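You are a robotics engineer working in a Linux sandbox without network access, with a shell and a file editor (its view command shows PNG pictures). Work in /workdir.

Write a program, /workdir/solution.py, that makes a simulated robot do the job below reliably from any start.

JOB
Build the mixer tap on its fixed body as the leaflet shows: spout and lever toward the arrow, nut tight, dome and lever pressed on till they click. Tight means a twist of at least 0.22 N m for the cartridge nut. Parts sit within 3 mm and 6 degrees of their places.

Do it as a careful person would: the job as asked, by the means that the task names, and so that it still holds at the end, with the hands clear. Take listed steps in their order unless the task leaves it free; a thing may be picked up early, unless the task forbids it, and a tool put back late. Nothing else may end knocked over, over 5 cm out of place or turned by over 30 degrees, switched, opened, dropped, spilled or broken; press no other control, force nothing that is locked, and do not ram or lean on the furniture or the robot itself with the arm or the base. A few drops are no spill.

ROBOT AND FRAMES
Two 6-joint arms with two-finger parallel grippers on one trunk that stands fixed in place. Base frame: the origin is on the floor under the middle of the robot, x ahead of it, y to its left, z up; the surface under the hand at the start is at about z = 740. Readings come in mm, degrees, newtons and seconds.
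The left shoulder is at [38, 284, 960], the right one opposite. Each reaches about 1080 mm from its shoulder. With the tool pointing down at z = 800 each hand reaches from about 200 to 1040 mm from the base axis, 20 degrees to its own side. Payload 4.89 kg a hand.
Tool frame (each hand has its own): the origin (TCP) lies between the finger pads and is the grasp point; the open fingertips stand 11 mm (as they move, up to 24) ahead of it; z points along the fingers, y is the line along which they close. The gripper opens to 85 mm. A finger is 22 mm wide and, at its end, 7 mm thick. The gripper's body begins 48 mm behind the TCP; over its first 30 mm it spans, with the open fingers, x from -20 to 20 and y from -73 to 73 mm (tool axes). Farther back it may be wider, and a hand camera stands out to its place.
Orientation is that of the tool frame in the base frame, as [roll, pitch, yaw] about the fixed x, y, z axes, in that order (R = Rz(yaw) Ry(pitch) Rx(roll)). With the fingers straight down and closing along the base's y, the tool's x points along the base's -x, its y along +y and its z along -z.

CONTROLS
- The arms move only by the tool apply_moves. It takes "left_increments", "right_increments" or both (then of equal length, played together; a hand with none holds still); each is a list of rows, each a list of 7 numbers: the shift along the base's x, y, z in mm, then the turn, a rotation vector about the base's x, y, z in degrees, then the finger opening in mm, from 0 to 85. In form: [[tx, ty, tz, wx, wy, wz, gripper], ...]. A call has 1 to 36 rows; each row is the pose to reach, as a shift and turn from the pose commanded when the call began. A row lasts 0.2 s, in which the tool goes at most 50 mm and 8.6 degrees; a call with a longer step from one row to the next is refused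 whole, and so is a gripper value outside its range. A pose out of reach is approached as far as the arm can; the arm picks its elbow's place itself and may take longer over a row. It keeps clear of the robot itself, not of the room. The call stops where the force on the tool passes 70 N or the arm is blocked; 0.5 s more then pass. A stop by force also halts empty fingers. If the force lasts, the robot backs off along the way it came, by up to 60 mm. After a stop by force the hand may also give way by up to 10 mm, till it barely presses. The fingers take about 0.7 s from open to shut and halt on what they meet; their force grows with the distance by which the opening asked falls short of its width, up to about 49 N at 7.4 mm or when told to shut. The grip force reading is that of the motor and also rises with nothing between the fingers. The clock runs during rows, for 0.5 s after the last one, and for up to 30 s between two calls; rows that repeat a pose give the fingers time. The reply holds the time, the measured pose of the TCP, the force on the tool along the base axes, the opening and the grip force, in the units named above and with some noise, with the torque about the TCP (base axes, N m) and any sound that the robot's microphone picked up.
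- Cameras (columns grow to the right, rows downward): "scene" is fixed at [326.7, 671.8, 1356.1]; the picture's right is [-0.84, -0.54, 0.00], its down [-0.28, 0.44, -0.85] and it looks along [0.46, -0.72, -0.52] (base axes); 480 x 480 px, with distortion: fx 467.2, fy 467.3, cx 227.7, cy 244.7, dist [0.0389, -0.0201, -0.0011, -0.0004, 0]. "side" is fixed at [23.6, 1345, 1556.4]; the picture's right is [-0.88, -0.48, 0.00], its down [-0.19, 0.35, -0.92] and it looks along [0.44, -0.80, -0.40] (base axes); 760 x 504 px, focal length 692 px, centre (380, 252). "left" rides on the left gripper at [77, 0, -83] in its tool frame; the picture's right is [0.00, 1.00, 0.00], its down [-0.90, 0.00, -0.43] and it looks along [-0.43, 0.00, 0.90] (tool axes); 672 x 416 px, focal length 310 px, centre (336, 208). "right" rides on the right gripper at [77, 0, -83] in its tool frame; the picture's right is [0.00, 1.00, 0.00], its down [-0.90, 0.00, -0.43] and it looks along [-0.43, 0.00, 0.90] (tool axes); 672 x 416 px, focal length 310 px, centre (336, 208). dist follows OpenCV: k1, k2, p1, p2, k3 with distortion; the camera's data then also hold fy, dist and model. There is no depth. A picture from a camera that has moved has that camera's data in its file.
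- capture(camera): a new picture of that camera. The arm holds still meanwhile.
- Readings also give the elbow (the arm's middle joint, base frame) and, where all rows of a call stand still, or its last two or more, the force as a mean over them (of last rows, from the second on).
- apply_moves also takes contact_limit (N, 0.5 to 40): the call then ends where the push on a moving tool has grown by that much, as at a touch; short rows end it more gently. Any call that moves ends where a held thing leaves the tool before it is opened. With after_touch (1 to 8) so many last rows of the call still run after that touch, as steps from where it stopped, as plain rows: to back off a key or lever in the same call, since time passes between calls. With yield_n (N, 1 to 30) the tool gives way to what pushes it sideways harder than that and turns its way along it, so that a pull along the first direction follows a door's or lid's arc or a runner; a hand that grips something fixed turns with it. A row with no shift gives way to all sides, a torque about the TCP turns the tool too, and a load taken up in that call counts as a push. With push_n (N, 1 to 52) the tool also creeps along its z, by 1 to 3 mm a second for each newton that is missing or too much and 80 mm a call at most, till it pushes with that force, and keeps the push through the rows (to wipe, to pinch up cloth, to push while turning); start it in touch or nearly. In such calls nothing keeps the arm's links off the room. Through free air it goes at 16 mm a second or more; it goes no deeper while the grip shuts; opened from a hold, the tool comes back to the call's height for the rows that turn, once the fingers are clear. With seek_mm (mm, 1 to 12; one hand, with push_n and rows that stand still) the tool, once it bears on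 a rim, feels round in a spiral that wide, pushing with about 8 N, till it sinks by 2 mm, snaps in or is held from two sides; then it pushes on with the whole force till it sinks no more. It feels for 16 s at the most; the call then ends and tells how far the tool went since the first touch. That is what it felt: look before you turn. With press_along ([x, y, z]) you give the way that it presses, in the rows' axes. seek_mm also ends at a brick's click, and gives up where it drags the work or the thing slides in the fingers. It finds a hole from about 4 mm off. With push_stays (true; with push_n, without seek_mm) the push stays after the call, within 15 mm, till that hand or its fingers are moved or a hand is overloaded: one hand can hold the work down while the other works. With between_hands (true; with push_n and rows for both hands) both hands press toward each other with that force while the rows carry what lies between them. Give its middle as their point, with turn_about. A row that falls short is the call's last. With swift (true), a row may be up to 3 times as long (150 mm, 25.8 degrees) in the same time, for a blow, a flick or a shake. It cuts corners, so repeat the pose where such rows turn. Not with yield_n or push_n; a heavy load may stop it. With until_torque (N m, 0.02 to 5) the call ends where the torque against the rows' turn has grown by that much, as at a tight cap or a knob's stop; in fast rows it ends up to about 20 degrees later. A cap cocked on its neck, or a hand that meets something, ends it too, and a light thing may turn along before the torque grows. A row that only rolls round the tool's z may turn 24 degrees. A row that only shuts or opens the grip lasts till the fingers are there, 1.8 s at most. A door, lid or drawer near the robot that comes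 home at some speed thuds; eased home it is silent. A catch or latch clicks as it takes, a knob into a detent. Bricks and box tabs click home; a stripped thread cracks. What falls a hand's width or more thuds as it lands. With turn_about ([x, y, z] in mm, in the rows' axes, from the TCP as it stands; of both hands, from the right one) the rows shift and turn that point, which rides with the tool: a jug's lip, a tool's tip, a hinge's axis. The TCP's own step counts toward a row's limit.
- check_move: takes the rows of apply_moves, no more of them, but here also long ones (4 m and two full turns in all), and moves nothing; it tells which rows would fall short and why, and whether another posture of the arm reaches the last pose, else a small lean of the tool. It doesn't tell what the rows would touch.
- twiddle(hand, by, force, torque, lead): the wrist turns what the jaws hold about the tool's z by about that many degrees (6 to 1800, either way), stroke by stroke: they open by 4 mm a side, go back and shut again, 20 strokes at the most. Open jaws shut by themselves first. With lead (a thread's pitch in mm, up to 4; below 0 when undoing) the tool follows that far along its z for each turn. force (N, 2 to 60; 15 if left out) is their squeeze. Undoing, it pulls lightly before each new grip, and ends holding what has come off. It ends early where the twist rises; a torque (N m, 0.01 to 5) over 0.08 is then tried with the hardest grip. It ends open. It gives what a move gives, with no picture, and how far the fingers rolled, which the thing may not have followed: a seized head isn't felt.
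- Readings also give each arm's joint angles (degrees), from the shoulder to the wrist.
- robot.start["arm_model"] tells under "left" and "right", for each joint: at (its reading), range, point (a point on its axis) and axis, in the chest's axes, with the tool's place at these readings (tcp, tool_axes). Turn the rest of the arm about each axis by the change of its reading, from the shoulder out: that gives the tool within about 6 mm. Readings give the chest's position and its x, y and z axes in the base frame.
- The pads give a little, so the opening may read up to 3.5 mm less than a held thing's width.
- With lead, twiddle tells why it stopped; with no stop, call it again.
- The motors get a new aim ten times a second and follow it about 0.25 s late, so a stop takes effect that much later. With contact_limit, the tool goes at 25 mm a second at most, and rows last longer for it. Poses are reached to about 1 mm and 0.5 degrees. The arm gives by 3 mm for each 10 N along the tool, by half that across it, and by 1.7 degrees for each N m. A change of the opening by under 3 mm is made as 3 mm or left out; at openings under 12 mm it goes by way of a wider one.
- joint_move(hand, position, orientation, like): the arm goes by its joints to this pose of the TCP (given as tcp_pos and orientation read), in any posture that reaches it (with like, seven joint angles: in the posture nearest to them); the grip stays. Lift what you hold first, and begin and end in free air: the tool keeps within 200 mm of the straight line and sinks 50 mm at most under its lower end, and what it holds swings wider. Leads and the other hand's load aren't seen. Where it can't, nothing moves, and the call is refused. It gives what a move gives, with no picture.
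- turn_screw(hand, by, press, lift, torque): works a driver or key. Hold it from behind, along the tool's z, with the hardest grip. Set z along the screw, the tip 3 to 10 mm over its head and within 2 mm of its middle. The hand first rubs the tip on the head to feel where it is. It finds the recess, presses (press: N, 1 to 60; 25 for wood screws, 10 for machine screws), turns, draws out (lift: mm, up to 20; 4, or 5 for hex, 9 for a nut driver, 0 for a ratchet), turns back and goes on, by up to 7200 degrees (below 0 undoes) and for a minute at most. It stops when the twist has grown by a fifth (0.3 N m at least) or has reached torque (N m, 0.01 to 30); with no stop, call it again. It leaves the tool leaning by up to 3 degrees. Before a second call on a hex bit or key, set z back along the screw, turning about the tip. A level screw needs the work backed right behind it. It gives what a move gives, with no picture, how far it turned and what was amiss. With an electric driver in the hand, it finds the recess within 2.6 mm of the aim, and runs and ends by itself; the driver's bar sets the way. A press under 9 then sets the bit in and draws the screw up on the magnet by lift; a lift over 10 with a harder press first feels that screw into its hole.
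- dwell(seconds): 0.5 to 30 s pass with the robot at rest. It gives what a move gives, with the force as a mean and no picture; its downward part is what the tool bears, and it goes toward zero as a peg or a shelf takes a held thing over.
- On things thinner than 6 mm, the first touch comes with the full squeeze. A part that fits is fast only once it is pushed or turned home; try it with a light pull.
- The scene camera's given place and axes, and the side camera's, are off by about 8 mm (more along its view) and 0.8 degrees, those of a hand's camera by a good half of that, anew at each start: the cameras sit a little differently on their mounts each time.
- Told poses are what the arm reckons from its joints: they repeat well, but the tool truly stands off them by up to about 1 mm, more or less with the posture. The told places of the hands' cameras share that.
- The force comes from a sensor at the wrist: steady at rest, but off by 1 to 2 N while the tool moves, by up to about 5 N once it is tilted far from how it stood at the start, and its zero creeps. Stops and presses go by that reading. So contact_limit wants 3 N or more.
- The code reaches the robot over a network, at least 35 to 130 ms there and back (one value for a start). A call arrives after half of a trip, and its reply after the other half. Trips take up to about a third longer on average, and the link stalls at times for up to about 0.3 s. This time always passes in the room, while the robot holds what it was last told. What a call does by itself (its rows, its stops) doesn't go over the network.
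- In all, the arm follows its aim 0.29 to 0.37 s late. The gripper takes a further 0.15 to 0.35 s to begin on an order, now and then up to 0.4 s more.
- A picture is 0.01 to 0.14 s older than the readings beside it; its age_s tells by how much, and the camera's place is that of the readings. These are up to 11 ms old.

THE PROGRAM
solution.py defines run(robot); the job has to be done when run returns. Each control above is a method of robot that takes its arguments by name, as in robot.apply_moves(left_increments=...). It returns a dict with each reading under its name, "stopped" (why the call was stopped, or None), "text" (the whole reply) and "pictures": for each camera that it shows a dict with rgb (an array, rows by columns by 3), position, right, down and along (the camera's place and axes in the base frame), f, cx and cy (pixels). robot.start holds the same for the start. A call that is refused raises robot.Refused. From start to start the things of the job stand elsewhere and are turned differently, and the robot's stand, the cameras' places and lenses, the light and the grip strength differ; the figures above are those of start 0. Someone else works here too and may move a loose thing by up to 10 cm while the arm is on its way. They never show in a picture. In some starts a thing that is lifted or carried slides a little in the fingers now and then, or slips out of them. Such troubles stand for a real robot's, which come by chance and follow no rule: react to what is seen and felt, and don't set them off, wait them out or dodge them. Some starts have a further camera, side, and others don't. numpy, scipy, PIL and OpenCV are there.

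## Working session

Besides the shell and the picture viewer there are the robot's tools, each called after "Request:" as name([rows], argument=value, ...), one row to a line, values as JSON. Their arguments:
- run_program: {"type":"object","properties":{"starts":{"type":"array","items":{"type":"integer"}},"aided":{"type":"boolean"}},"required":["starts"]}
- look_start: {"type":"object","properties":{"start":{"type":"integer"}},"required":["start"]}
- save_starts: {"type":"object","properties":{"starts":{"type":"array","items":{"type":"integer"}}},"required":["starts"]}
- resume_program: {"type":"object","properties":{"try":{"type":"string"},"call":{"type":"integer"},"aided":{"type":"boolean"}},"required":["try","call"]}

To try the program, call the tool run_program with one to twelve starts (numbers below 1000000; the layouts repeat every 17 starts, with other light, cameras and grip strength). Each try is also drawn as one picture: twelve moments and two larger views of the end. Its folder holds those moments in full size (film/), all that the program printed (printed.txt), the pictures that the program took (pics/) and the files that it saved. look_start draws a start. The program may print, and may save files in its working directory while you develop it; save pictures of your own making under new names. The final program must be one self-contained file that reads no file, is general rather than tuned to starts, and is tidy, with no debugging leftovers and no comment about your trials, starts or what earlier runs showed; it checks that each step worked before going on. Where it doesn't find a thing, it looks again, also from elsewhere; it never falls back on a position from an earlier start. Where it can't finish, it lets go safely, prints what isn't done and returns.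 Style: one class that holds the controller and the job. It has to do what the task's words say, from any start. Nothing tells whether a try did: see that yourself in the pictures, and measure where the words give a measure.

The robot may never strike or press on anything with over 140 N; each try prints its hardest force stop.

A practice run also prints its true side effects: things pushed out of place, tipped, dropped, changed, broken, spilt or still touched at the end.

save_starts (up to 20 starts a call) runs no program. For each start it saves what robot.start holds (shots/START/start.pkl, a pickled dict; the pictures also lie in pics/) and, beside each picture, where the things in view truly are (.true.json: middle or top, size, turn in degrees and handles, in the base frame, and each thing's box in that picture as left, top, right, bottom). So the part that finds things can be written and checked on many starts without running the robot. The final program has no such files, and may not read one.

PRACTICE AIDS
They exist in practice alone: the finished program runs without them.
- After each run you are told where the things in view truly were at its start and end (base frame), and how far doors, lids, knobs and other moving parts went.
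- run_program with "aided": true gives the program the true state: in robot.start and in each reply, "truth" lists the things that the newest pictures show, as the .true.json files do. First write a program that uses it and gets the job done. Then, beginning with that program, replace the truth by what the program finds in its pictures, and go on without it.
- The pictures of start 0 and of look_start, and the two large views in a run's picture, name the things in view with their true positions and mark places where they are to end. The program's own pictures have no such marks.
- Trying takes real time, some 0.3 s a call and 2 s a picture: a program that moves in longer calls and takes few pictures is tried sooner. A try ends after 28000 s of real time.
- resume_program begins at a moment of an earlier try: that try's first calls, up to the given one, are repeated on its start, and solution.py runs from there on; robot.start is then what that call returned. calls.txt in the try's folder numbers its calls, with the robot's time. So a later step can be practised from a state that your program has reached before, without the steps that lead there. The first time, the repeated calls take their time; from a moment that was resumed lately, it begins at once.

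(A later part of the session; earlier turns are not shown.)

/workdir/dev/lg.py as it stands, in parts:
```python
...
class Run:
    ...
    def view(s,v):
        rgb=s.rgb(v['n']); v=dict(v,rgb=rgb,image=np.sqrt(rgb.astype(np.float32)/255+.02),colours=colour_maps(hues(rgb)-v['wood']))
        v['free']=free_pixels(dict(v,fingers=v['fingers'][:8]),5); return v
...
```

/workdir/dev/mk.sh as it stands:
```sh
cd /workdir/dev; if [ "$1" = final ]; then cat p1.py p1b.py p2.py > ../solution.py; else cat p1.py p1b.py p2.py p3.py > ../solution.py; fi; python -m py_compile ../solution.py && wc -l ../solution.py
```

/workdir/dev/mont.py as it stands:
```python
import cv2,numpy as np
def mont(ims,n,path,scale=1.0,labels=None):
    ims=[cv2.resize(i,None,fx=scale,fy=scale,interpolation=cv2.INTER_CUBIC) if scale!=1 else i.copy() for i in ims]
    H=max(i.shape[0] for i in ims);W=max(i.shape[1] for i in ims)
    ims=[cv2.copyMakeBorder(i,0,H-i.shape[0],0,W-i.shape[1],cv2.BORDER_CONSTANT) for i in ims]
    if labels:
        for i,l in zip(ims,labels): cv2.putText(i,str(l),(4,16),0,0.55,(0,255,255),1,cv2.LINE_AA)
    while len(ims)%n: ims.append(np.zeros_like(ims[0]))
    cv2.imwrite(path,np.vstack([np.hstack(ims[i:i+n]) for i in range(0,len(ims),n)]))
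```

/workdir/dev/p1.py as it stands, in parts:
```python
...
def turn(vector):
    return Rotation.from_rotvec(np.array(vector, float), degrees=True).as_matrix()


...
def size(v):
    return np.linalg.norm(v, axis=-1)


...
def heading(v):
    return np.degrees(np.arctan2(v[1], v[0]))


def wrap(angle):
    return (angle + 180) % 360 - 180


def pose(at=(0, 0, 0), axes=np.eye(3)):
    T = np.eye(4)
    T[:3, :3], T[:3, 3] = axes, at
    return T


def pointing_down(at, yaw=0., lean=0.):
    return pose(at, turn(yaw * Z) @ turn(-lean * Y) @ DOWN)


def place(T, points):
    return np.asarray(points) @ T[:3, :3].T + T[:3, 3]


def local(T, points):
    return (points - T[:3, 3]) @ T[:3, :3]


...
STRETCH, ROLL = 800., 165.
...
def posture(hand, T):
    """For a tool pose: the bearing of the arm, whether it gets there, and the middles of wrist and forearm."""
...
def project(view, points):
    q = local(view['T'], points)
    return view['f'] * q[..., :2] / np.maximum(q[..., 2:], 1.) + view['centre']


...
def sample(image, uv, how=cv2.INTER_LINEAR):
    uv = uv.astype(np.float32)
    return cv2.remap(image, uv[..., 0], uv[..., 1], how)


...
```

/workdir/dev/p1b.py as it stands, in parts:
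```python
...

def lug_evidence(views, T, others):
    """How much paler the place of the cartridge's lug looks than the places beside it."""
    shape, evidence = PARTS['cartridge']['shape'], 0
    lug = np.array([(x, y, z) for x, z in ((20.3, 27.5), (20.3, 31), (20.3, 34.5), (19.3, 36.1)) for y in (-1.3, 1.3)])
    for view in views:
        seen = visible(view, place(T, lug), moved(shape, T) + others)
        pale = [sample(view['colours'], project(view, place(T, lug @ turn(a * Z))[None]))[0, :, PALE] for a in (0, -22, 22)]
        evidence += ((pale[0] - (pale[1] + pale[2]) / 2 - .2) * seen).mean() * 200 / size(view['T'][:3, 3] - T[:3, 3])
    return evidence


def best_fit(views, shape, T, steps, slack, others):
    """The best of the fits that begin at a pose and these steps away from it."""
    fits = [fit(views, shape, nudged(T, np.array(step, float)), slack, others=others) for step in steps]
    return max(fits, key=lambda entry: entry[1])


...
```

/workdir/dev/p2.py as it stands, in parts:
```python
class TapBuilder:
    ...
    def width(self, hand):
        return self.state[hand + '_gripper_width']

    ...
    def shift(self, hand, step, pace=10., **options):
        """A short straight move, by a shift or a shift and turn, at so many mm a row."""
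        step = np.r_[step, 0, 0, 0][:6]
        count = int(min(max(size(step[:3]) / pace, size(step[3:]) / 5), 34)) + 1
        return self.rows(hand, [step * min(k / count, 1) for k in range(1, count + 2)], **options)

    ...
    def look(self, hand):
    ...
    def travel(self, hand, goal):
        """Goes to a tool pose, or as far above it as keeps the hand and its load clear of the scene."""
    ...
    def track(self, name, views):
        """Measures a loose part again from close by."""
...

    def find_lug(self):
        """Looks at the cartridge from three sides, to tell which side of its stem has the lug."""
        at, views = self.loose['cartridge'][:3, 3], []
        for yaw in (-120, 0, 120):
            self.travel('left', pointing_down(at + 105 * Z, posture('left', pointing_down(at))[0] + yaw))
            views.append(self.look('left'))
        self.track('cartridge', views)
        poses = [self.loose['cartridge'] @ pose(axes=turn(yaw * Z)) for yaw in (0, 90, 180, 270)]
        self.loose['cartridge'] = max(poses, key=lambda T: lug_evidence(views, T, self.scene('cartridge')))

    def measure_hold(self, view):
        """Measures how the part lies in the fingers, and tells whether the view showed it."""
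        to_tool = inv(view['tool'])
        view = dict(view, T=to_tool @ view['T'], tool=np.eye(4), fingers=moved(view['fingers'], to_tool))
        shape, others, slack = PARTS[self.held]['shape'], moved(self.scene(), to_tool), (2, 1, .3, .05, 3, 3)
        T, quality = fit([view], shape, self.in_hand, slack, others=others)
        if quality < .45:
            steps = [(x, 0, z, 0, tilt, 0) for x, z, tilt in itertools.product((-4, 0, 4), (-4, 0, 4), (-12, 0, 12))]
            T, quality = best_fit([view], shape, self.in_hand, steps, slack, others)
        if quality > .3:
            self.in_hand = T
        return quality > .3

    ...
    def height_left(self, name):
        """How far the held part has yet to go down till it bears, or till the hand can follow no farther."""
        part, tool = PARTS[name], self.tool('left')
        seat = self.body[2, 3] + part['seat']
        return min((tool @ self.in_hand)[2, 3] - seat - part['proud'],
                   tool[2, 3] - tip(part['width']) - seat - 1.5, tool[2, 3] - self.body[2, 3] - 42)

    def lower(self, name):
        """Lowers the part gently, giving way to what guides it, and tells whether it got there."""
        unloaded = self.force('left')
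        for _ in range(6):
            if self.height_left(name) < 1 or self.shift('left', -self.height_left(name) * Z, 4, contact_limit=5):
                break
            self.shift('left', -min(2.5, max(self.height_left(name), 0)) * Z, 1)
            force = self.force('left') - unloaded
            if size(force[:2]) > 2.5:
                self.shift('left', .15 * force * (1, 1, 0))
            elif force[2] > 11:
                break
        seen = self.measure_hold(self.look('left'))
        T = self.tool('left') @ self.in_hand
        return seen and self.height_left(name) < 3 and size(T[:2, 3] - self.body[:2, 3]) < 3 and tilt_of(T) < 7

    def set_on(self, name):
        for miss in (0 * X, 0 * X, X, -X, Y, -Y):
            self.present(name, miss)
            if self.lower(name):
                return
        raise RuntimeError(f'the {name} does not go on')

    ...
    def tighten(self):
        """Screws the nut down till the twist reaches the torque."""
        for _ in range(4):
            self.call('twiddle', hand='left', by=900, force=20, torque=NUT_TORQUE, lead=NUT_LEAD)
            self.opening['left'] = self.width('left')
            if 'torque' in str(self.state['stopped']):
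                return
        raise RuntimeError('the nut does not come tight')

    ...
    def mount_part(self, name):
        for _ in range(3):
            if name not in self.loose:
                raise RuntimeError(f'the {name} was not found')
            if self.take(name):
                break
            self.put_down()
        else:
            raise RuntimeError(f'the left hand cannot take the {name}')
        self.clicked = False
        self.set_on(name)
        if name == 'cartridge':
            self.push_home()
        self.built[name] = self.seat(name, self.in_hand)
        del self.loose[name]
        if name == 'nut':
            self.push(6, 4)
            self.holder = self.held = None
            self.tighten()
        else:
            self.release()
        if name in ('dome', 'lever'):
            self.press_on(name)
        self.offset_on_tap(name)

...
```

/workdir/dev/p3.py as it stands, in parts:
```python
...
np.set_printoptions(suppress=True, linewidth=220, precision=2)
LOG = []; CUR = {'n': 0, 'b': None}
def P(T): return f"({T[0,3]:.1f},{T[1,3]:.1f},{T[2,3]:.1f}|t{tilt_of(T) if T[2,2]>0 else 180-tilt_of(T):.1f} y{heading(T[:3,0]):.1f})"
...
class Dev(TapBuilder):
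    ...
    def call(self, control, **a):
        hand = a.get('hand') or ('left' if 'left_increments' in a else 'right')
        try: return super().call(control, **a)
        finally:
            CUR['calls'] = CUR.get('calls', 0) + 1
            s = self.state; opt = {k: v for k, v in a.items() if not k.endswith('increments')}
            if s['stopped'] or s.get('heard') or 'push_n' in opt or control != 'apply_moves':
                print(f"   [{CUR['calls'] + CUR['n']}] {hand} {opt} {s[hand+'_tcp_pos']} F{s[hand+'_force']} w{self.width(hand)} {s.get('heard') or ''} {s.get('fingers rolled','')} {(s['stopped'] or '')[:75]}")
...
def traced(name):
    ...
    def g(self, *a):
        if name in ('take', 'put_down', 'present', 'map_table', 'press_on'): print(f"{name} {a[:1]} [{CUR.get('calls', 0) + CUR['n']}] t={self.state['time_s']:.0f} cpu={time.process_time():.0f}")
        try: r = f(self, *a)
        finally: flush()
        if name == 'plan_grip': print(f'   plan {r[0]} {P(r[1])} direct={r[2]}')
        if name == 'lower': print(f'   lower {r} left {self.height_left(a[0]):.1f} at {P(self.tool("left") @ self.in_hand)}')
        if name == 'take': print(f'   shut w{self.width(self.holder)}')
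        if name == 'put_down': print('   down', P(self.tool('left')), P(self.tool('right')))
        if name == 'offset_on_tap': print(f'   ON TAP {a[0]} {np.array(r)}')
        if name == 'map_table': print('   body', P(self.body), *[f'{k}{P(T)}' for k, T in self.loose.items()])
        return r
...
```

View /tmp/a.png

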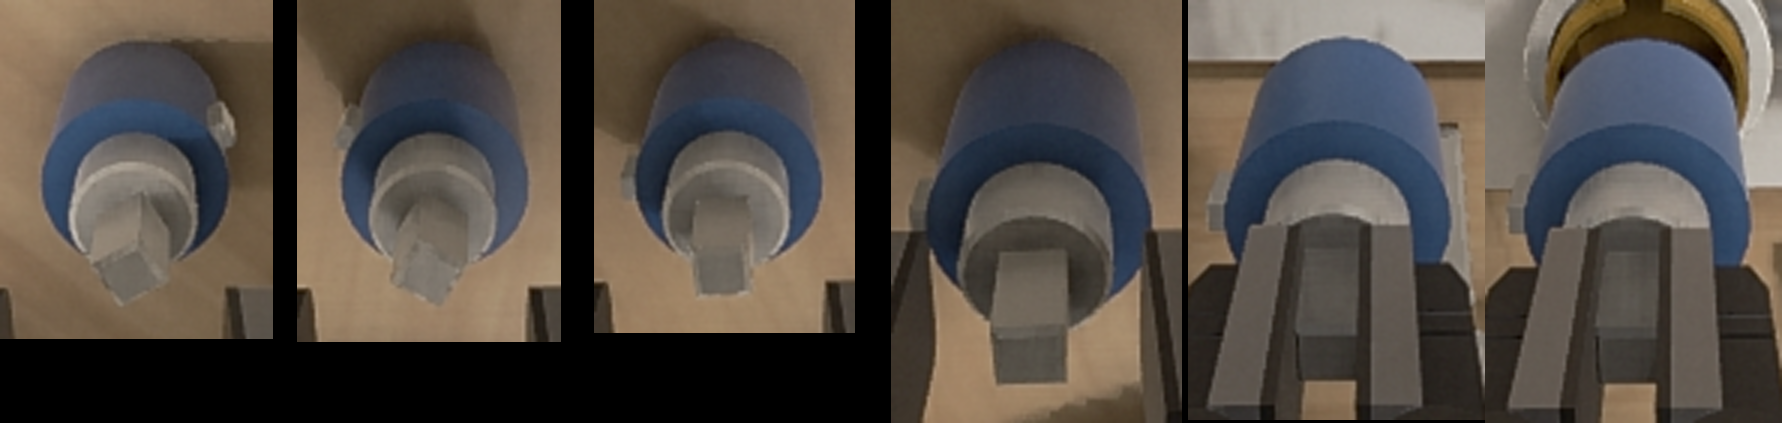

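```bash
cd /workdir/dev; python - <<'EOF'
s=open('p1b.py').read()
a=s.index('def lug_evidence('); b=s.index('def best_fit(')
s=s[:a]+'''def lug_evidence(view, T):
    """In a view that faces it: how much less blue the place of the cartridge's lug is than the wall beside it."""
    spots = np.array([(x, y, z) for x, z in ((20.2, 28), (20.2, 31), (20.2, 34), (19, 36)) for y in (-1.2, 0, 1.2)])
    lug, *beside = [sample(view['hues'], project(view, place(T, spots @ turn(yaw * Z))[None]))[0, :, 0].mean()
                    for yaw in (0, -24, 24)]
    return lug - max(beside)


'''+s[b:]
open('p1b.py','w').write(s)
s=open('p2.py').read()
a=s.index('    def find_lug('); b=s.index('    def measure_hold(')
s=s[:a]+'''    def find_lug(self):
        """Looks at each side of the cartridge in turn, to tell which one has the lug."""
        at, views = self.loose['cartridge'][:3, 3], []
        bearing = posture('left', pointing_down(at))[0]
        self.travel('left', pointing_down(at + 105 * Z, bearing))
        self.track('cartridge', [self.look('left')])
        rolls = sorted(wrap(heading(self.loose['cartridge'][:3, 0]) - bearing + np.arange(4) * 90))
        for roll in rolls:
            self.travel('left', pointing_down(at + 105 * Z, bearing + np.clip(roll, -ROLL, ROLL)))
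            views.append(self.look('left'))
        self.track('cartridge', views)
        sides = [self.loose['cartridge'] @ pose(axes=turn(yaw * Z)) for yaw in (0, 90, 180, 270)]
        evidence = [lug_evidence(max(views, key=lambda view: local(T, view['T'][:3, 3])[0]), T) for T in sides]
        if max(evidence) < .08:
            raise RuntimeError("the cartridge's lug was not seen")
        self.loose['cartridge'] = sides[np.argmax(evidence)]

'''+s[b:]
s=s.replace("""            self.shift('left', -min(2.5, max(self.height_left(name), 0)) * Z, 1)
            force = self.force('left') - unloaded
            if size(force[:2]) > 2.5:
                self.shift('left', .15 * force * (1, 1, 0))
            elif force[2] > 11:
                break
""","""            before = self.height_left(name)
            if before < 1:
                break
            self.shift('left', -3 * Z, 1)
            force = self.force('left') - unloaded
            if size(force[:2]) > 2.5:
                self.shift('left', .15 * force * (1, 1, 0))
            elif before - self.height_left(name) < .7:
                break
""")
s=s.replace("for miss in (0 * X, 0 * X, X, -X, Y, -Y):","for miss in (0 * X, 0 * X):").replace("            for _ in range(4):\n                try:","            for _ in range(3):\n                try:")
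open('p2.py','w').write(s)
s=open('p3.py').read()
s=s.replace("LOG = [];","import builtins\nOUT = open('log.txt', 'w')\ndef print(*a):\n    builtins.print(*a, file=OUT, flush=True)\n    if str(a[0]).startswith(('Try', 'Not', 'END')): builtins.print(*a)\nLOG = [];")
s=s.replace("if s['stopped'] or s.get('heard')","if self.held == 'spout': print('     spout', s[hand+'_tcp_pos'], s[hand+'_grasp_force'], s[hand+'_force'], s[hand+'_wrist_torque'])\n            if s['stopped'] or s.get('heard')")
s=s.replace("print(f'   shut w{self.width(self.holder)}')","print(f'   shut w{self.width(self.holder)} f{self.state[self.holder + \"_grasp_force\"]}')")
open('p3.py','w').write(s)
EOF
sed -i 's/v=dict(v,rgb=rgb,/v=dict(v,rgb=rgb,hues=hues(rgb),/' lg.py; sh mk.sh
```

```text
1179 ../solution.py
```

Request:
run_program(starts=[53,54,55,56,57,58])

```text
start 53: the program ran to its end; ended at 841 s after 360 calls; force stops 0; side effects: none; picture: runs/020_start53/film.png
truly, at the start (base frame, mm): base ring middle [633.0, 75.0, 765.0], turned -72.0 degrees; slip ring middle [659.0, -6.0, 763.0], turned -72.0 degrees; slip ring middle [685.0, -87.0, 763.0], turned -72.0 degrees; swivel spout middle [623.0, 335.0, 768.0], turned 57.0 degrees; tap cartridge middle [885.0, -75.0, 775.0], turned -92.0 degrees; cartridge nut middle [873.0, 181.0, 748.0], turned 104.0 degrees; dome cover middle [854.0, 48.0, 754.0], turned -5.0 degrees; tap lever middle [882.0, 347.0, 759.0], turned 100.0 degrees; ring rest middle [659.0, -6.0, 750.0], turned -72.0 degrees; spout peg middle [760.0, 550.0, 775.0], turned -90.0 degrees
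truly, at the end (base frame, mm): base ring middle [725.0, 220.0, 782.0], turned -12.0 degrees; slip ring middle [725.0, 220.0, 843.0], turned 177.0 degrees; slip ring middle [725.0, 220.0, 788.0], turned -1.0 degrees; swivel spout middle [725.0, 300.0, 836.0], turned -90.0 degrees; tap cartridge middle [724.0, 219.0, 857.0], turned -91.0 degrees; cartridge nut middle [725.0, 220.0, 856.0], turned 40.0 degrees; dome cover middle [725.0, 220.0, 859.0], turned -55.0 degrees; tap lever middle [725.0, 263.0, 894.0], turned -90.0 degrees; spout peg middle [760.0, 550.0, 775.0], turned -90.0 degrees
Trying again: the spout is not where it was seen.
END t=841 cpu=118 pics=94 troubles=1

start 54: the program ran to its end; ended at 486 s after 199 calls; force stops 0; side effects: none; picture: runs/020_start54/film.png
truly, at the start (base frame, mm): base ring middle [711.0, 4.0, 765.0], turned -83.0 degrees; slip ring middle [721.0, -81.0, 763.0], turned -83.0 degrees; slip ring middle [732.0, -165.0, 763.0], turned -83.0 degrees; swivel spout middle [678.0, 158.0, 768.0], turned 104.0 degrees; tap cartridge middle [804.0, -281.0, 775.0], turned -57.0 degrees; cartridge nut middle [923.0, 238.0, 748.0], turned -140.0 degrees; dome cover middle [887.0, -22.0, 754.0], turned -69.0 degrees; tap lever middle [646.0, 355.0, 759.0], turned 5.0 degrees
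truly, at the end (base frame, mm): base ring middle [775.0, 170.0, 782.0], turned -11.0 degrees; slip ring middle [775.0, 170.0, 788.0], turned 0.0 degrees; slip ring middle [732.0, -165.0, 763.0], turned -83.0 degrees; swivel spout middle [614.0, 151.0, 761.0], turned 123.0 degrees; tap cartridge middle [804.0, -281.0, 775.0], turned -57.0 degrees; cartridge nut middle [923.0, 238.0, 748.0], turned -140.0 degrees; dome cover middle [887.0, -22.0, 754.0], turned -69.0 degrees; tap lever middle [646.0, 355.0, 759.0], turned 5.0 degrees; spout peg middle [810.0, 500.0, 775.0], turned -90.0 degrees
Trying again: the spout left the fingers.
Trying again: the spout is not where it was seen.
Trying again: no hand has room at the spout.
Not done: spout
END t=486 cpu=141 pics=66 troubles=3

start 55: the program ran to its end; ended at 700 s after 307 calls; force stops 0; side effects: none; picture: runs/020_start55/film.png
truly, at the start (base frame, mm): base ring middle [681.0, 25.0, 765.0], turned -107.0 degrees; slip ring middle [656.0, -57.0, 763.0], turned -107.0 degrees; slip ring middle [632.0, -138.0, 763.0], turned -107.0 degrees; swivel spout middle [655.0, 386.0, 783.0], turned 106.0 degrees; tap cartridge middle [919.0, 83.0, 775.0], turned -110.0 degrees; cartridge nut middle [837.0, 186.0, 748.0], turned -92.0 degrees; dome cover middle [828.0, 64.0, 754.0], turned -141.0 degrees; tap lever middle [906.0, 318.0, 759.0], turned -72.0 degrees; ring rest middle [656.0, -57.0, 750.0], turned -107.0 degrees; spout peg middle [760.0, 550.0, 775.0], turned -90.0 degrees
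truly, at the end (base frame, mm): base ring middle [725.0, 220.0, 782.0], turned -168.0 degrees; slip ring middle [725.0, 220.0, 842.0], turned -177.0 degrees; slip ring middle [725.0, 219.0, 788.0], turned -176.0 degrees; swivel spout middle [725.0, 300.0, 836.0], turned -90.0 degrees; tap cartridge middle [724.0, 220.0, 857.0], turned -90.0 degrees; cartridge nut middle [725.0, 220.0, 856.0], turned 82.0 degrees; dome cover middle [725.0, 220.0, 859.0], turned -141.0 degrees; tap lever middle [724.0, 264.0, 894.0], turned -88.0 degrees; spout peg middle [760.0, 550.0, 775.0], turned -90.0 degrees
END t=700 cpu=89 pics=75 troubles=0

start 56: the program ran to its end; ended at 1653 s after 700 calls; force stops 0; side effects: none; picture: runs/020_start56/film.png
truly, at the start (base frame, mm): base ring middle [714.0, -107.0, 765.0], turned -81.0 degrees; slip ring middle [728.0, -191.0, 763.0], turned -81.0 degrees; slip ring middle [742.0, -275.0, 763.0], turned -81.0 degrees; swivel spout middle [696.0, 251.0, 782.0], turned 138.0 degrees; tap cartridge middle [901.0, 134.0, 775.0], turned -58.0 degrees; cartridge nut middle [883.0, -125.0, 748.0], turned 109.0 degrees; dome cover middle [881.0, 8.0, 754.0], turned 40.0 degrees; tap lever middle [885.0, 260.0, 759.0], turned -6.0 degrees; spout peg middle [760.0, 400.0, 775.0], turned -90.0 degrees; ring rest middle [728.0, -191.0, 750.0], turned -81.0 degrees
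truly, at the end (base frame, mm): base ring middle [725.0, 70.0, 782.0], turned -10.0 degrees; slip ring middle [725.0, 69.0, 788.0], turned -130.0 degrees; slip ring middle [725.0, 69.0, 842.0], turned 120.0 degrees; swivel spout middle [724.0, 150.0, 836.0], turned -89.0 degrees; tap cartridge middle [724.0, 70.0, 857.0], turned -92.0 degrees; cartridge nut middle [725.0, 70.0, 856.0], turned -112.0 degrees; dome cover middle [725.0, 70.0, 859.0], turned 134.0 degrees; tap lever middle [727.0, 114.0, 894.0], turned -92.0 degrees; spout peg middle [760.0, 400.0, 775.0], turned -90.0 degrees
Trying again: the lower slip ring is not where it was seen.
Trying again: the spout does not go on.
Trying again: the upper slip ring left the fingers.
Trying again: the nut is not where it was seen.
Trying again: the dome left the fingers.
END t=1653 cpu=272 pics=191 troubles=5

start 57: the program ran to its end; ended at 1741 s after 751 calls; force stops 0; side effects: none; picture: runs/020_start57/film.png
truly, at the start (base frame, mm): base ring middle [684.0, -101.0, 765.0], turned -76.0 degrees; slip ring middle [705.0, -184.0, 763.0], turned -76.0 degrees; slip ring middle [726.0, -266.0, 763.0], turned -76.0 degrees; swivel spout middle [702.0, 236.0, 768.0], turned 24.0 degrees; tap cartridge middle [876.0, -79.0, 775.0], turned 0.0 degrees; cartridge nut middle [826.0, -269.0, 748.0], turned 158.0 degrees; dome cover middle [873.0, -182.0, 754.0], turned 118.0 degrees; tap lever middle [915.0, 206.0, 759.0], turned -61.0 degrees; ring rest middle [705.0, -184.0, 750.0], turned -76.0 degrees
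truly, at the end (base frame, mm): base ring middle [775.0, 69.0, 782.0], turned -17.0 degrees; slip ring middle [775.0, 70.0, 788.0], turned -5.0 degrees; slip ring middle [775.0, 69.0, 842.0], turned -177.0 degrees; swivel spout middle [774.0, 150.0, 836.0], turned -89.0 degrees; tap cartridge middle [774.0, 69.0, 857.0], turned -90.0 degrees; cartridge nut middle [775.0, 70.0, 856.0], turned -49.0 degrees; dome cover middle [775.0, 70.0, 859.0], turned -128.0 degrees; tap lever middle [775.0, 114.0, 894.0], turned -90.0 degrees; spout peg middle [810.0, 400.0, 775.0], turned -90.0 degrees; ring rest middle [705.0, -184.0, 750.0], turned -76.0 degrees
Trying again: the spout does not go on.
Trying again: the spout does not go on.
Trying again: the nut is not where it was seen.
Trying again: the nut left the fingers.
Trying again: the dome left the fingers.
END t=1741 cpu=254 pics=199 troubles=5

start 58: the program ran to its end; ended at 751 s after 331 calls; force stops 0; side effects: none; picture: runs/020_start58/film.png
truly, at the start (base frame, mm): base ring middle [704.0, -61.0, 765.0], turned -81.0 degrees; slip ring middle [718.0, -145.0, 763.0], turned -81.0 degrees; slip ring middle [732.0, -229.0, 763.0], turned -81.0 degrees; swivel spout middle [643.0, 405.0, 768.0], turned 162.0 degrees; tap cartridge middle [860.0, 64.0, 775.0], turned 153.0 degrees; cartridge nut middle [557.0, -7.0, 748.0], turned 2.0 degrees; dome cover middle [903.0, -195.0, 754.0], turned -37.0 degrees; tap lever middle [861.0, 242.0, 759.0], turned 59.0 degrees; ring rest middle [718.0, -145.0, 750.0], turned -81.0 degrees
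truly, at the end (base frame, mm): base ring middle [725.0, 120.0, 782.0], turned -11.0 degrees; slip ring middle [725.0, 120.0, 788.0], turned -2.0 degrees; slip ring middle [564.0, -180.0, 742.0], turned -80.0 degrees; swivel spout middle [725.0, 200.0, 835.0], turned -90.0 degrees; tap cartridge middle [860.0, 64.0, 775.0], turned 153.0 degrees; cartridge nut middle [557.0, -7.0, 748.0], turned 2.0 degrees; dome cover middle [903.0, -195.0, 754.0], turned -37.0 degrees; tap lever middle [861.0, 242.0, 759.0], turned 59.0 degrees; spout peg middle [696.0, 451.0, 775.0], turned -107.0 degrees
Trying again: the spout is not where it was seen.
Trying again: the fingers did not shut on the upper slip ring.
Trying again: the fingers did not shut on the upper slip ring.
Trying again: the upper slip ring is not where it was seen.
Not done: upper slip ring
END t=750 cpu=160 pics=99 troubles=4
```

```bash
cd /workdir/runs; for s in 53 54 56 57 58; do echo "=== $s"; grep -B5 '^Trying' 020_start$s/log.txt | cut -c1-175; done
```

```text
=== 53
   plan left (665.3,399.7,785.0|t18.8 y56.6) direct=True
   follow_up x1 pic[30] q0.62 d[ 0.18 -0.34  0.16 -0.04  0.11 -0.46] -> (672.4,409.7,748.8|t18.7 y-123.9)
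   colour 0.46
   follow_up x1 pic[31] q0.59 d[-0.05  0.06  0.6  -0.08  0.08  0.53] -> (672.3,409.7,749.4|t18.6 y-123.4)
   colour 0.13
Trying again: the spout is not where it was seen.
=== 54
   colour 0.41
   shut w52.8 f37.3
present ('spout',) [104] t=229 cpu=63
     spout [658.3, 234.6, 836.7] 36.7 [0.1, 0.6, -2.1] [0.0, 0.1, -0.02]
   [106] left {} [685.8, 225.0, 889.6] F[-0.6, 0.0, 0.1] w43.2   stopped in row 9 (left hand): the held thing left the tool; the commanded p
Trying again: the spout left the fingers.
map_table () [106] t=234 cpu=63
   body (776.8,170.2,778.0|t0.0 y90.0) upper slip ring(732.1,-165.4,761.0|t0.0 y-0.0) nut(924.5,238.7,740.0|t0.0 y10.5) lever(691.4,359.0,740.0|t0.0 y-175.0) dome(889.1,-22.6,
take ('spout',) [149] t=323 cpu=102
   plan left (591.5,231.2,780.3|t19.1 y107.8) direct=True
   follow_up x1 pic[49] q0.25 d[-2.94 -2.49  0.    0.04 -0.04  2.64] -> (583.9,240.4,744.0|t19.2 y-69.6)
Trying again: the spout is not where it was seen.
map_table () [153] t=360 cpu=103
   body (776.8,170.2,778.0|t0.0 y90.0) upper slip ring(732.2,-165.6,761.0|t0.0 y-0.0) nut(924.4,238.7,740.0|t0.0 y9.3) lever(691.3,359.1,740.0|t0.0 y-175.2) dome(889.0,-22.5,7
take ('spout',) [196] t=449 cpu=141
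Trying again: no hand has room at the spout.
=== 56
take ('lower slip ring',) [84] t=194 cpu=58
   plan left (580.0,-180.0,760.7|t0.0 y-179.9) direct=True
   follow_up x1 pic[27] q0.61 d[-0.55 -0.38  0.   -0.   -0.   -0.  ] -> (579.5,-180.4,740.0|t0.0 y0.1)
   colour 0.98
   follow_up x1 pic[28] q0.06 d[ 0.48 -0.54  0.   -0.    0.   -0.  ] -> (579.9,-180.9,740.0|t0.0 y0.1)
Trying again: the lower slip ring is not where it was seen.
--
     spout [725.3, 57.7, 867.0] 38.5 [0.8, -0.4, -0.8] [-0.12, 0.06, 0.13]
     spout [725.3, 57.7, 867.0] 38.0 [0.9, -0.4, -0.8] [-0.1, 0.07, 0.17]
   force [ 0.9 -0.4 -0.8] z 867.0
   measure_hold x1 pic[59] q0.46 d[0.75 0.14 0.11 0.   2.14 0.33] -> (15.0,0.4,33.4|t43.0 y-179.6)
   lower False left 41.5 at (724.1,68.9,831.5|t1.9 y89.5)
Trying again: the spout does not go on.
--
   follow_up x1 pic[88] q0.57 d[ 0.2   0.01  0.    0.    0.   -0.  ] -> (579.5,-180.1,740.0|t0.0 y-0.1)
   colour 0.98
   shut w52.9 f24.3
present ('upper slip ring',) [302] t=704 cpu=170
   [303] left {} [580.6, -180.8, 805.1] F[0.0, -0.2, -0.8] w47.1   stopped in row 6 (left hand): the held thing left the tool; the commanded p
Trying again: the upper slip ring left the fingers.
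--
   plan right (883.4,-125.3,763.9|t0.0 y-26.2) direct=False
   follow_up x1 pic[128] q0.80 d[ 0.04 -0.12 -0.    0.   -0.    0.01] -> (883.4,-125.4,740.0|t0.0 y18.8)
   colour 0.51
   follow_up x1 pic[129] q0.72 d[0.01 0.38 0.   0.   0.   0.01] -> (883.4,-125.1,740.0|t0.0 y18.8)
   colour 0.14
Trying again: the nut is not where it was seen.
--
   follow_up x1 pic[162] q0.42 d[-0.81  0.62  0.   -0.   -0.   -0.  ] -> (559.7,-40.0,740.0|t0.0 y0.1)
   colour 0.89
   shut w55.2 f33.5
present ('dome',) [578] t=1390 cpu=234
   [580] left {} [654.0, 27.7, 896.7] F[0.0, -0.5, -1.5] w46.5   stopped in row 11 (left hand): the held thing left the tool; the commanded 
Trying again: the dome left the fingers.
=== 57
     spout [776.3, 56.6, 902.8] 43.4 [-0.9, 1.4, 5.1] [-0.23, 0.0, 0.05]
     spout [776.3, 56.6, 902.8] 43.9 [-0.7, 1.4, 4.7] [-0.21, 0.03, 0.05]
   force [-0.7  1.4  4.7] z 902.8
   measure_hold x1 pic[37] q0.50 d[ 0.55 -0.08  0.   -0.    0.62  0.12] -> (-2.0,-1.2,38.6|t20.9 y1.2)
   lower False left 75.6 at (775.7,69.8,865.6|t0.9 y90.4)
Trying again: the spout does not go on.
--
     spout [775.2, 68.5, 830.2] 43.4 [1.5, 0.6, 2.8] [-0.15, 0.08, 0.02]
   force [1.5 0.6 2.8] z 830.2
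     spout [775.2, 68.5, 830.2] 43.4 [0.9, 0.8, 5.2] [-0.09, 0.06, 0.04]
   measure_hold x1 pic[63] q0.64 d[ 1.99 -0.27 -0.03  0.    2.05  0.83] -> (2.4,-0.8,38.4|t3.0 y-179.7)
   lower False left 1.2 at (776.9,66.9,791.2|t1.9 y89.2)
Trying again: the spout does not go on.
--
   colour 0.94
   plan left (540.1,-178.5,763.9|t0.0 y-66.6) direct=True
   follow_up x1 pic[117] q0.67 d[-0.1  -0.33 -0.   -0.    0.    0.05] -> (540.0,-178.9,740.0|t0.0 y38.5)
   colour 0.95
   follow_up x1 pic[118] q0.07 d[-0.47 -0.21  0.    0.   -0.    0.1 ] -> (539.5,-179.1,740.0|t0.0 y38.6)
Trying again: the nut is not where it was seen.
--
   follow_up x1 pic[138] q0.65 d[-0.2   0.16  0.    0.    0.    1.57] -> (527.6,-82.2,740.0|t0.0 y5.1)
   colour 0.94
   shut w49.2 f46.8
present ('nut',) [505] t=1102 cpu=194
   [506] left {} [526.6, -83.0, 815.7] F[0.9, 0.5, -0.5] w38.0   stopped in row 7 (left hand): the held thing left the tool; the commanded p
Trying again: the nut left the fingers.
--
   follow_up x1 pic[164] q0.46 d[-0.41 -0.07  0.    0.01  0.    0.  ] -> (872.0,-183.2,740.0|t0.0 y0.0)
   colour 0.86
   shut w55.2 f37.9
put_down () [594] t=1413 cpu=222
   [595] right {} [872.6, -182.9, 815.4] F[0.3, 0.0, 1.3] w46.0   stopped in row 7 (right hand): the held thing left the tool; the commanded 
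Trying again: the dome left the fingers.
=== 58
   plan left (568.8,429.8,784.7|t18.6 y162.0) direct=True
   follow_up x1 pic[30] q0.51 d[-0.06  0.04  0.11 -0.03 -0.02  0.16] -> (557.1,433.3,748.4|t18.6 y-17.9)
   colour 0.33
   follow_up x1 pic[31] q0.44 d[-0.02  0.13  0.38 -0.01 -0.1  -0.64] -> (557.0,433.5,748.8|t18.5 y-18.5)
   colour 0.24
Trying again: the spout is not where it was seen.
--
   plan left (560.0,-180.0,760.7|t0.0 y-130.1) direct=True
   follow_up x1 pic[61] q0.68 d[ 0.11  1.39  0.   -0.   -0.    0.  ] -> (560.1,-178.6,740.0|t0.0 y-0.1)
   colour 0.96
   follow_up x1 pic[62] q0.64 d[-0.63 -0.24  0.01  0.   -0.   -0.  ] -> (559.5,-178.9,740.0|t0.0 y-0.1)
   colour 0.98
Trying again: the fingers did not shut on the upper slip ring.
--
   plan left (559.7,-180.5,760.7|t0.0 y-80.0) direct=True
   follow_up x1 pic[80] q0.64 d[ 0.62  1.69  0.    0.    0.   -0.  ] -> (560.3,-178.9,740.0|t0.0 y-0.0)
   colour 0.97
   follow_up x1 pic[81] q0.64 d[ 0.17 -0.79  0.    0.   -0.   -0.  ] -> (560.5,-179.6,740.0|t0.0 y-0.0)
   colour 0.97
Trying again: the fingers did not shut on the upper slip ring.
map_table () [279] t=618 cpu=134
   body (725.6,120.9,778.0|t0.0 y90.2) nut(556.4,-6.9,740.0|t0.0 y1.5) dome(903.7,-195.8,740.0|t0.0 y0.0) lever(883.4,281.1,740.0|t0.0 y-121.3) cartridge(860.0,63.7,740.0|t0.0
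take ('upper slip ring',) [323] t=711 cpu=159
   plan left (565.0,-180.7,778.4|t0.0 y-20.0) direct=True
   follow_up x1 pic[99] q0.27 d[ 4.31 -1.52 -0.   -0.   -0.   -0.  ] -> (569.3,-182.2,761.0|t0.0 y0.0)
Trying again: the upper slip ring is not where it was seen.
```

```bash
cd /workdir/runs; for s in 56 57; do echo "=== $s"; awk '/^take \(.spout/{c++} c==1' 020_start$s/log.txt | grep -v 'colour\|follow_up' | head -24 | cut -c1-150; done; echo; awk '/^take \(.spout/{c++} c==2' 020_start57/log.txt | grep -v 'colour\|follow_up\|   spout' | head -36 | cut -c1-130; grep -h "shut w" 020_start58/log.txt; cd ../dev; python lg.py 54 1.4 3 r49 s58 r62 r81 s57 r37 s56 r59 s53 r31
```

```text
=== 56
take ('spout',) [166] t=392 cpu=101
   plan left (636.6,303.3,780.8|t4.3 y137.0) direct=True
   shut w53.1 f38.3
present ('spout',) [174] t=407 cpu=102
     spout [637.4, 302.8, 832.6] 38.6 [0.2, -0.5, -4.2] [0.17, 0.14, -0.01]
     spout [686.1, 108.8, 910.5] 38.3 [-0.3, 0.1, -3.8] [-0.19, -0.04, 0.0]
     spout [686.2, 108.9, 910.6] 37.6 [-0.3, 0.1, -4.2] [-0.19, -0.05, 0.0]
   measure_hold x1 pic[54] q0.62 d[ 1.19  0.01 -0.27 -0.01  0.32  0.08] -> (1.2,0.0,38.1|t0.3 y-179.9)
   measure_tap x1 pic[54] q0.60 d[-0.75  0.23 -0.   -0.   -0.   -0.  ] -> (725.0,69.6,778.0|t0.0 y90.1)
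     spout [725.9, 69.6, 911.2] 38.1 [-0.4, -0.2, -3.7] [-0.15, -0.05, 0.0]
   measure_hold x1 pic[55] q0.58 d[ 0.42  0.11 -0.13 -0.01  0.55  0.17] -> (1.6,0.1,38.0|t0.9 y-179.7)
   measure_tap x1 pic[54, 55] q0.59 d[-0.05 -0.02  0.   -0.    0.   -0.  ] -> (725.0,69.6,778.0|t0.0 y90.1)
     spout [726.1, 69.5, 911.4] 38.3 [0.0, -0.3, -3.6] [-0.12, 0.0, 0.02]
     spout [726.1, 69.5, 911.3] 38.2 [0.0, -0.8, -3.7] [-0.05, 0.0, 0.01]
   force [ 0.  -0.8 -3.7] z 911.3
     spout [726.1, 70.0, 905.0] 37.6 [-0.2, -0.2, -2.3] [-0.07, -0.04, 0.02]
   [183] left {'contact_limit': 5} [726.1, 70.0, 905.0] F[-0.2, -0.2, -2.3] w52.9   stopped in row 4 (left hand): the force on the tool changed by as 
     spout [726.1, 69.9, 905.0] 38.5 [-1.3, 0.3, 3.5] [0.03, -0.04, 0.04]
     spout [726.1, 69.9, 905.0] 38.4 [-1.2, 0.2, 3.4] [0.04, -0.02, 0.04]
   force [-1.2  0.2  3.4] z 905.0
   best_fit x28 pic[56] q0.59 d[ 5.59 -0.1  -0.61  0.    4.62 -0.4 ] -> (7.2,0.0,37.4|t17.5 y179.9)
   lower False left 76.9 at (725.3,64.3,866.9|t16.2 y90.9)
present ('spout',) [186] t=425 cpu=108
     spout [726.4, 70.0, 912.3] 38.0 [0.0, -0.8, -4.4] [-0.04, -0.02, 0.0]
=== 57
take ('spout',) [90] t=201 cpu=58
   plan left (773.1,268.0,785.2|t18.5 y-155.7) direct=True
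   shut w52.8 f43.8
present ('spout',) [99] t=217 cpu=59
     spout [771.8, 267.3, 836.4] 43.7 [-0.4, 0.1, -2.7] [0.03, -0.17, -0.02]
     spout [815.8, 28.0, 910.3] 44.1 [0.8, 1.7, -3.4] [-0.4, 0.12, 0.0]
     spout [815.8, 28.1, 910.8] 43.2 [1.0, 1.5, -3.2] [-0.38, 0.15, 0.0]
   best_fit x28 pic[32] q0.44 d[-5.64 -0.27 -0.07  0.   -8.17  0.06] -> (-1.6,-0.3,38.3|t20.2 y0.1)
   measure_tap x1 pic[32] q0.58 d[-1.24  0.3  -0.    0.    0.    0.  ] -> (775.1,69.4,778.0|t0.0 y90.3)
     spout [815.6, 28.7, 917.8] 43.2 [0.5, 0.3, -3.5] [-0.18, 0.07, 0.0]
     spout [775.2, 56.8, 909.0] 43.5 [0.5, 1.7, -2.6] [-0.43, 0.06, 0.02]
   measure_hold x1 pic[33] q0.46 d[-0.33 -0.77  0.09 -0.   -0.75  0.96] -> (-2.0,-1.0,38.4|t20.9 y1.0)
   measure_tap x1 pic[32, 33] q0.56 d[ 0.01  0.   -0.    0.    0.    0.  ] -> (775.1,69.4,778.0|t0.0 y90.3)
     spout [775.7, 56.8, 908.5] 43.6 [-0.1, 1.2, -1.9] [-0.41, -0.04, -0.01]
     spout [775.6, 56.9, 908.4] 43.4 [-0.2, 1.0, -1.8] [-0.39, -0.04, -0.01]
   force [-0.2  1.  -1.8] z 908.4
     spout [775.7, 56.9, 902.7] 43.4 [-0.1, 0.7, -1.5] [-0.43, 0.04, 0.01]
   [109] left {'contact_limit': 5} [775.7, 56.9, 902.7] F[-0.1, 0.7, -1.5] w52.8   stopped in row 4 (left hand): the force on the tool changed by as m
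     spout [775.8, 56.9, 902.7] 43.8 [-0.9, 1.9, 4.8] [-0.27, -0.01, 0.04]
     spout [775.8, 56.9, 902.7] 43.7 [-0.9, 2.0, 4.6] [-0.26, 0.01, 0.04]
   force [-0.9  2.   4.6] z 902.7
   measure_hold x1 pic[34] q0.47 d[-0.08 -0.2   0.09 -0.   -0.04  0.15] -> (-2.0,-1.2,38.5|t21.0 y1.2)
   lower False left 75.6 at (775.2,69.2,865.6|t0.4 y90.3)
present ('spout',) [112] t=243 cpu=67

take ('spout',) [174] t=370 cpu=111
   plan left (600.9,65.3,784.8|t18.5 y-88.6) direct=True
   shut w53.2 f43.9
present ('spout',) [184] t=420 cpu=112
   measure_hold x1 pic[58] q0.60 d[ 0.11 -0.67  0.   -0.01  0.27 -0.52] -> (0.1,-0.7,38.4|t0.3 y179.5)
   measure_tap x1 pic[58] q0.60 d[ 1.04  0.44 -0.    0.    0.   -0.  ] -> (775.9,69.8,778.0|t0.0 y90.3)
   measure_hold x1 pic[59] q0.62 d[ 0.14  0.09 -0.02 -0.01  0.19  0.06] -> (0.2,-0.6,38.4|t0.5 y179.5)
   measure_tap x1 pic[58, 59] q0.60 d[-0.04  0.03 -0.    0.    0.   -0.  ] -> (775.8,69.9,778.0|t0.0 y90.3)
   force [ 0.7  0.8 -3.2] z 910.9
   [192] left {'contact_limit': 5} [774.6, 69.1, 856.2] F[1.0, 0.7, -3.5] w53.2   stopped in row 16 (left hand): the force on the 
   force [ 1.1 -2.5 -2.5] z 854.0
   measure_hold x1 pic[60] q0.61 d[ 2.15 -0.31 -0.02 -0.    2.2   0.74] -> (2.4,-0.9,38.4|t2.7 y-179.7)
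   lower False left 1.2 at (776.7,66.8,791.2|t2.2 y89.8)
present ('spout',) [197] t=441 cpu=113
   measure_hold x1 pic[61] q0.63 d[-2.11  0.25  0.13 -0.01 -1.79 -0.93] -> (0.3,-0.6,38.5|t0.9 y179.4)
   measure_tap x1 pic[61] q0.59 d[ 0.17 -0.08 -0.    0.    0.   -0.  ] -> (776.0,69.8,778.0|t0.0 y90.3)
   measure_hold x1 pic[62] q0.63 d[ 0.15  0.05 -0.06 -0.01  0.11  0.14] -> (0.4,-0.6,38.4|t1.0 y179.5)
   measure_tap x1 pic[61, 62] q0.58 d[-0.02  0.01 -0.    0.    0.   -0.  ] -> (776.0,69.8,778.0|t0.0 y90.3)
   force [-0.5  0.4 -3.2] z 911.4
   [205] left {'contact_limit': 5} [774.8, 68.8, 851.8] F[0.6, 0.8, -3.2] w53.2   stopped in row 17 (left hand): the force on the 
   force [ 2.5 -1.8 -2. ] z 849.6
   [209] left {'contact_limit': 5} [775.1, 68.5, 831.5] F[1.2, 0.1, -2.9] w53.2   stopped in row 7 (left hand): the force on the t
   force [1.5 0.6 2.8] z 830.2
   measure_hold x1 pic[63] q0.64 d[ 1.99 -0.27 -0.03  0.    2.05  0.83] -> (2.4,-0.8,38.4|t3.0 y-179.7)
   lower False left 1.2 at (776.9,66.9,791.2|t1.9 y89.2)
Trying again: the spout does not go on.
put_down () [213] t=466 cpu=114
   measure_hold x1 pic[64] q0.63 d[-1.69  0.25  0.07 -0.01 -1.35 -0.64] -> (0.7,-0.6,38.5|t1.7 y179.7)
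   [219] left {'contact_limit': 4} [598.3, 71.0, 786.4] F[1.4, -0.1, -2.1] w53.2   stopped in row 8 (left hand): the force on the 
   down (599.0,71.6,786.0|t16.3 y-90.5) (480.1,-449.7,1029.4|t0.3 y179.8)
map_table () [220] t=481 cpu=115
   body (776.0,69.8,778.0|t0.0 y90.3) upper slip ring(725.3,-267.0,761.0|t0.0 y-0.0) nut(825.4,-269.6,740.0|t0.0 y27.1) dome(873.9
   shut w57.9 f31.5
   shut w53.1 f24.6
   shut w53.1 f38.2
   shut w52.8 f24.7
```

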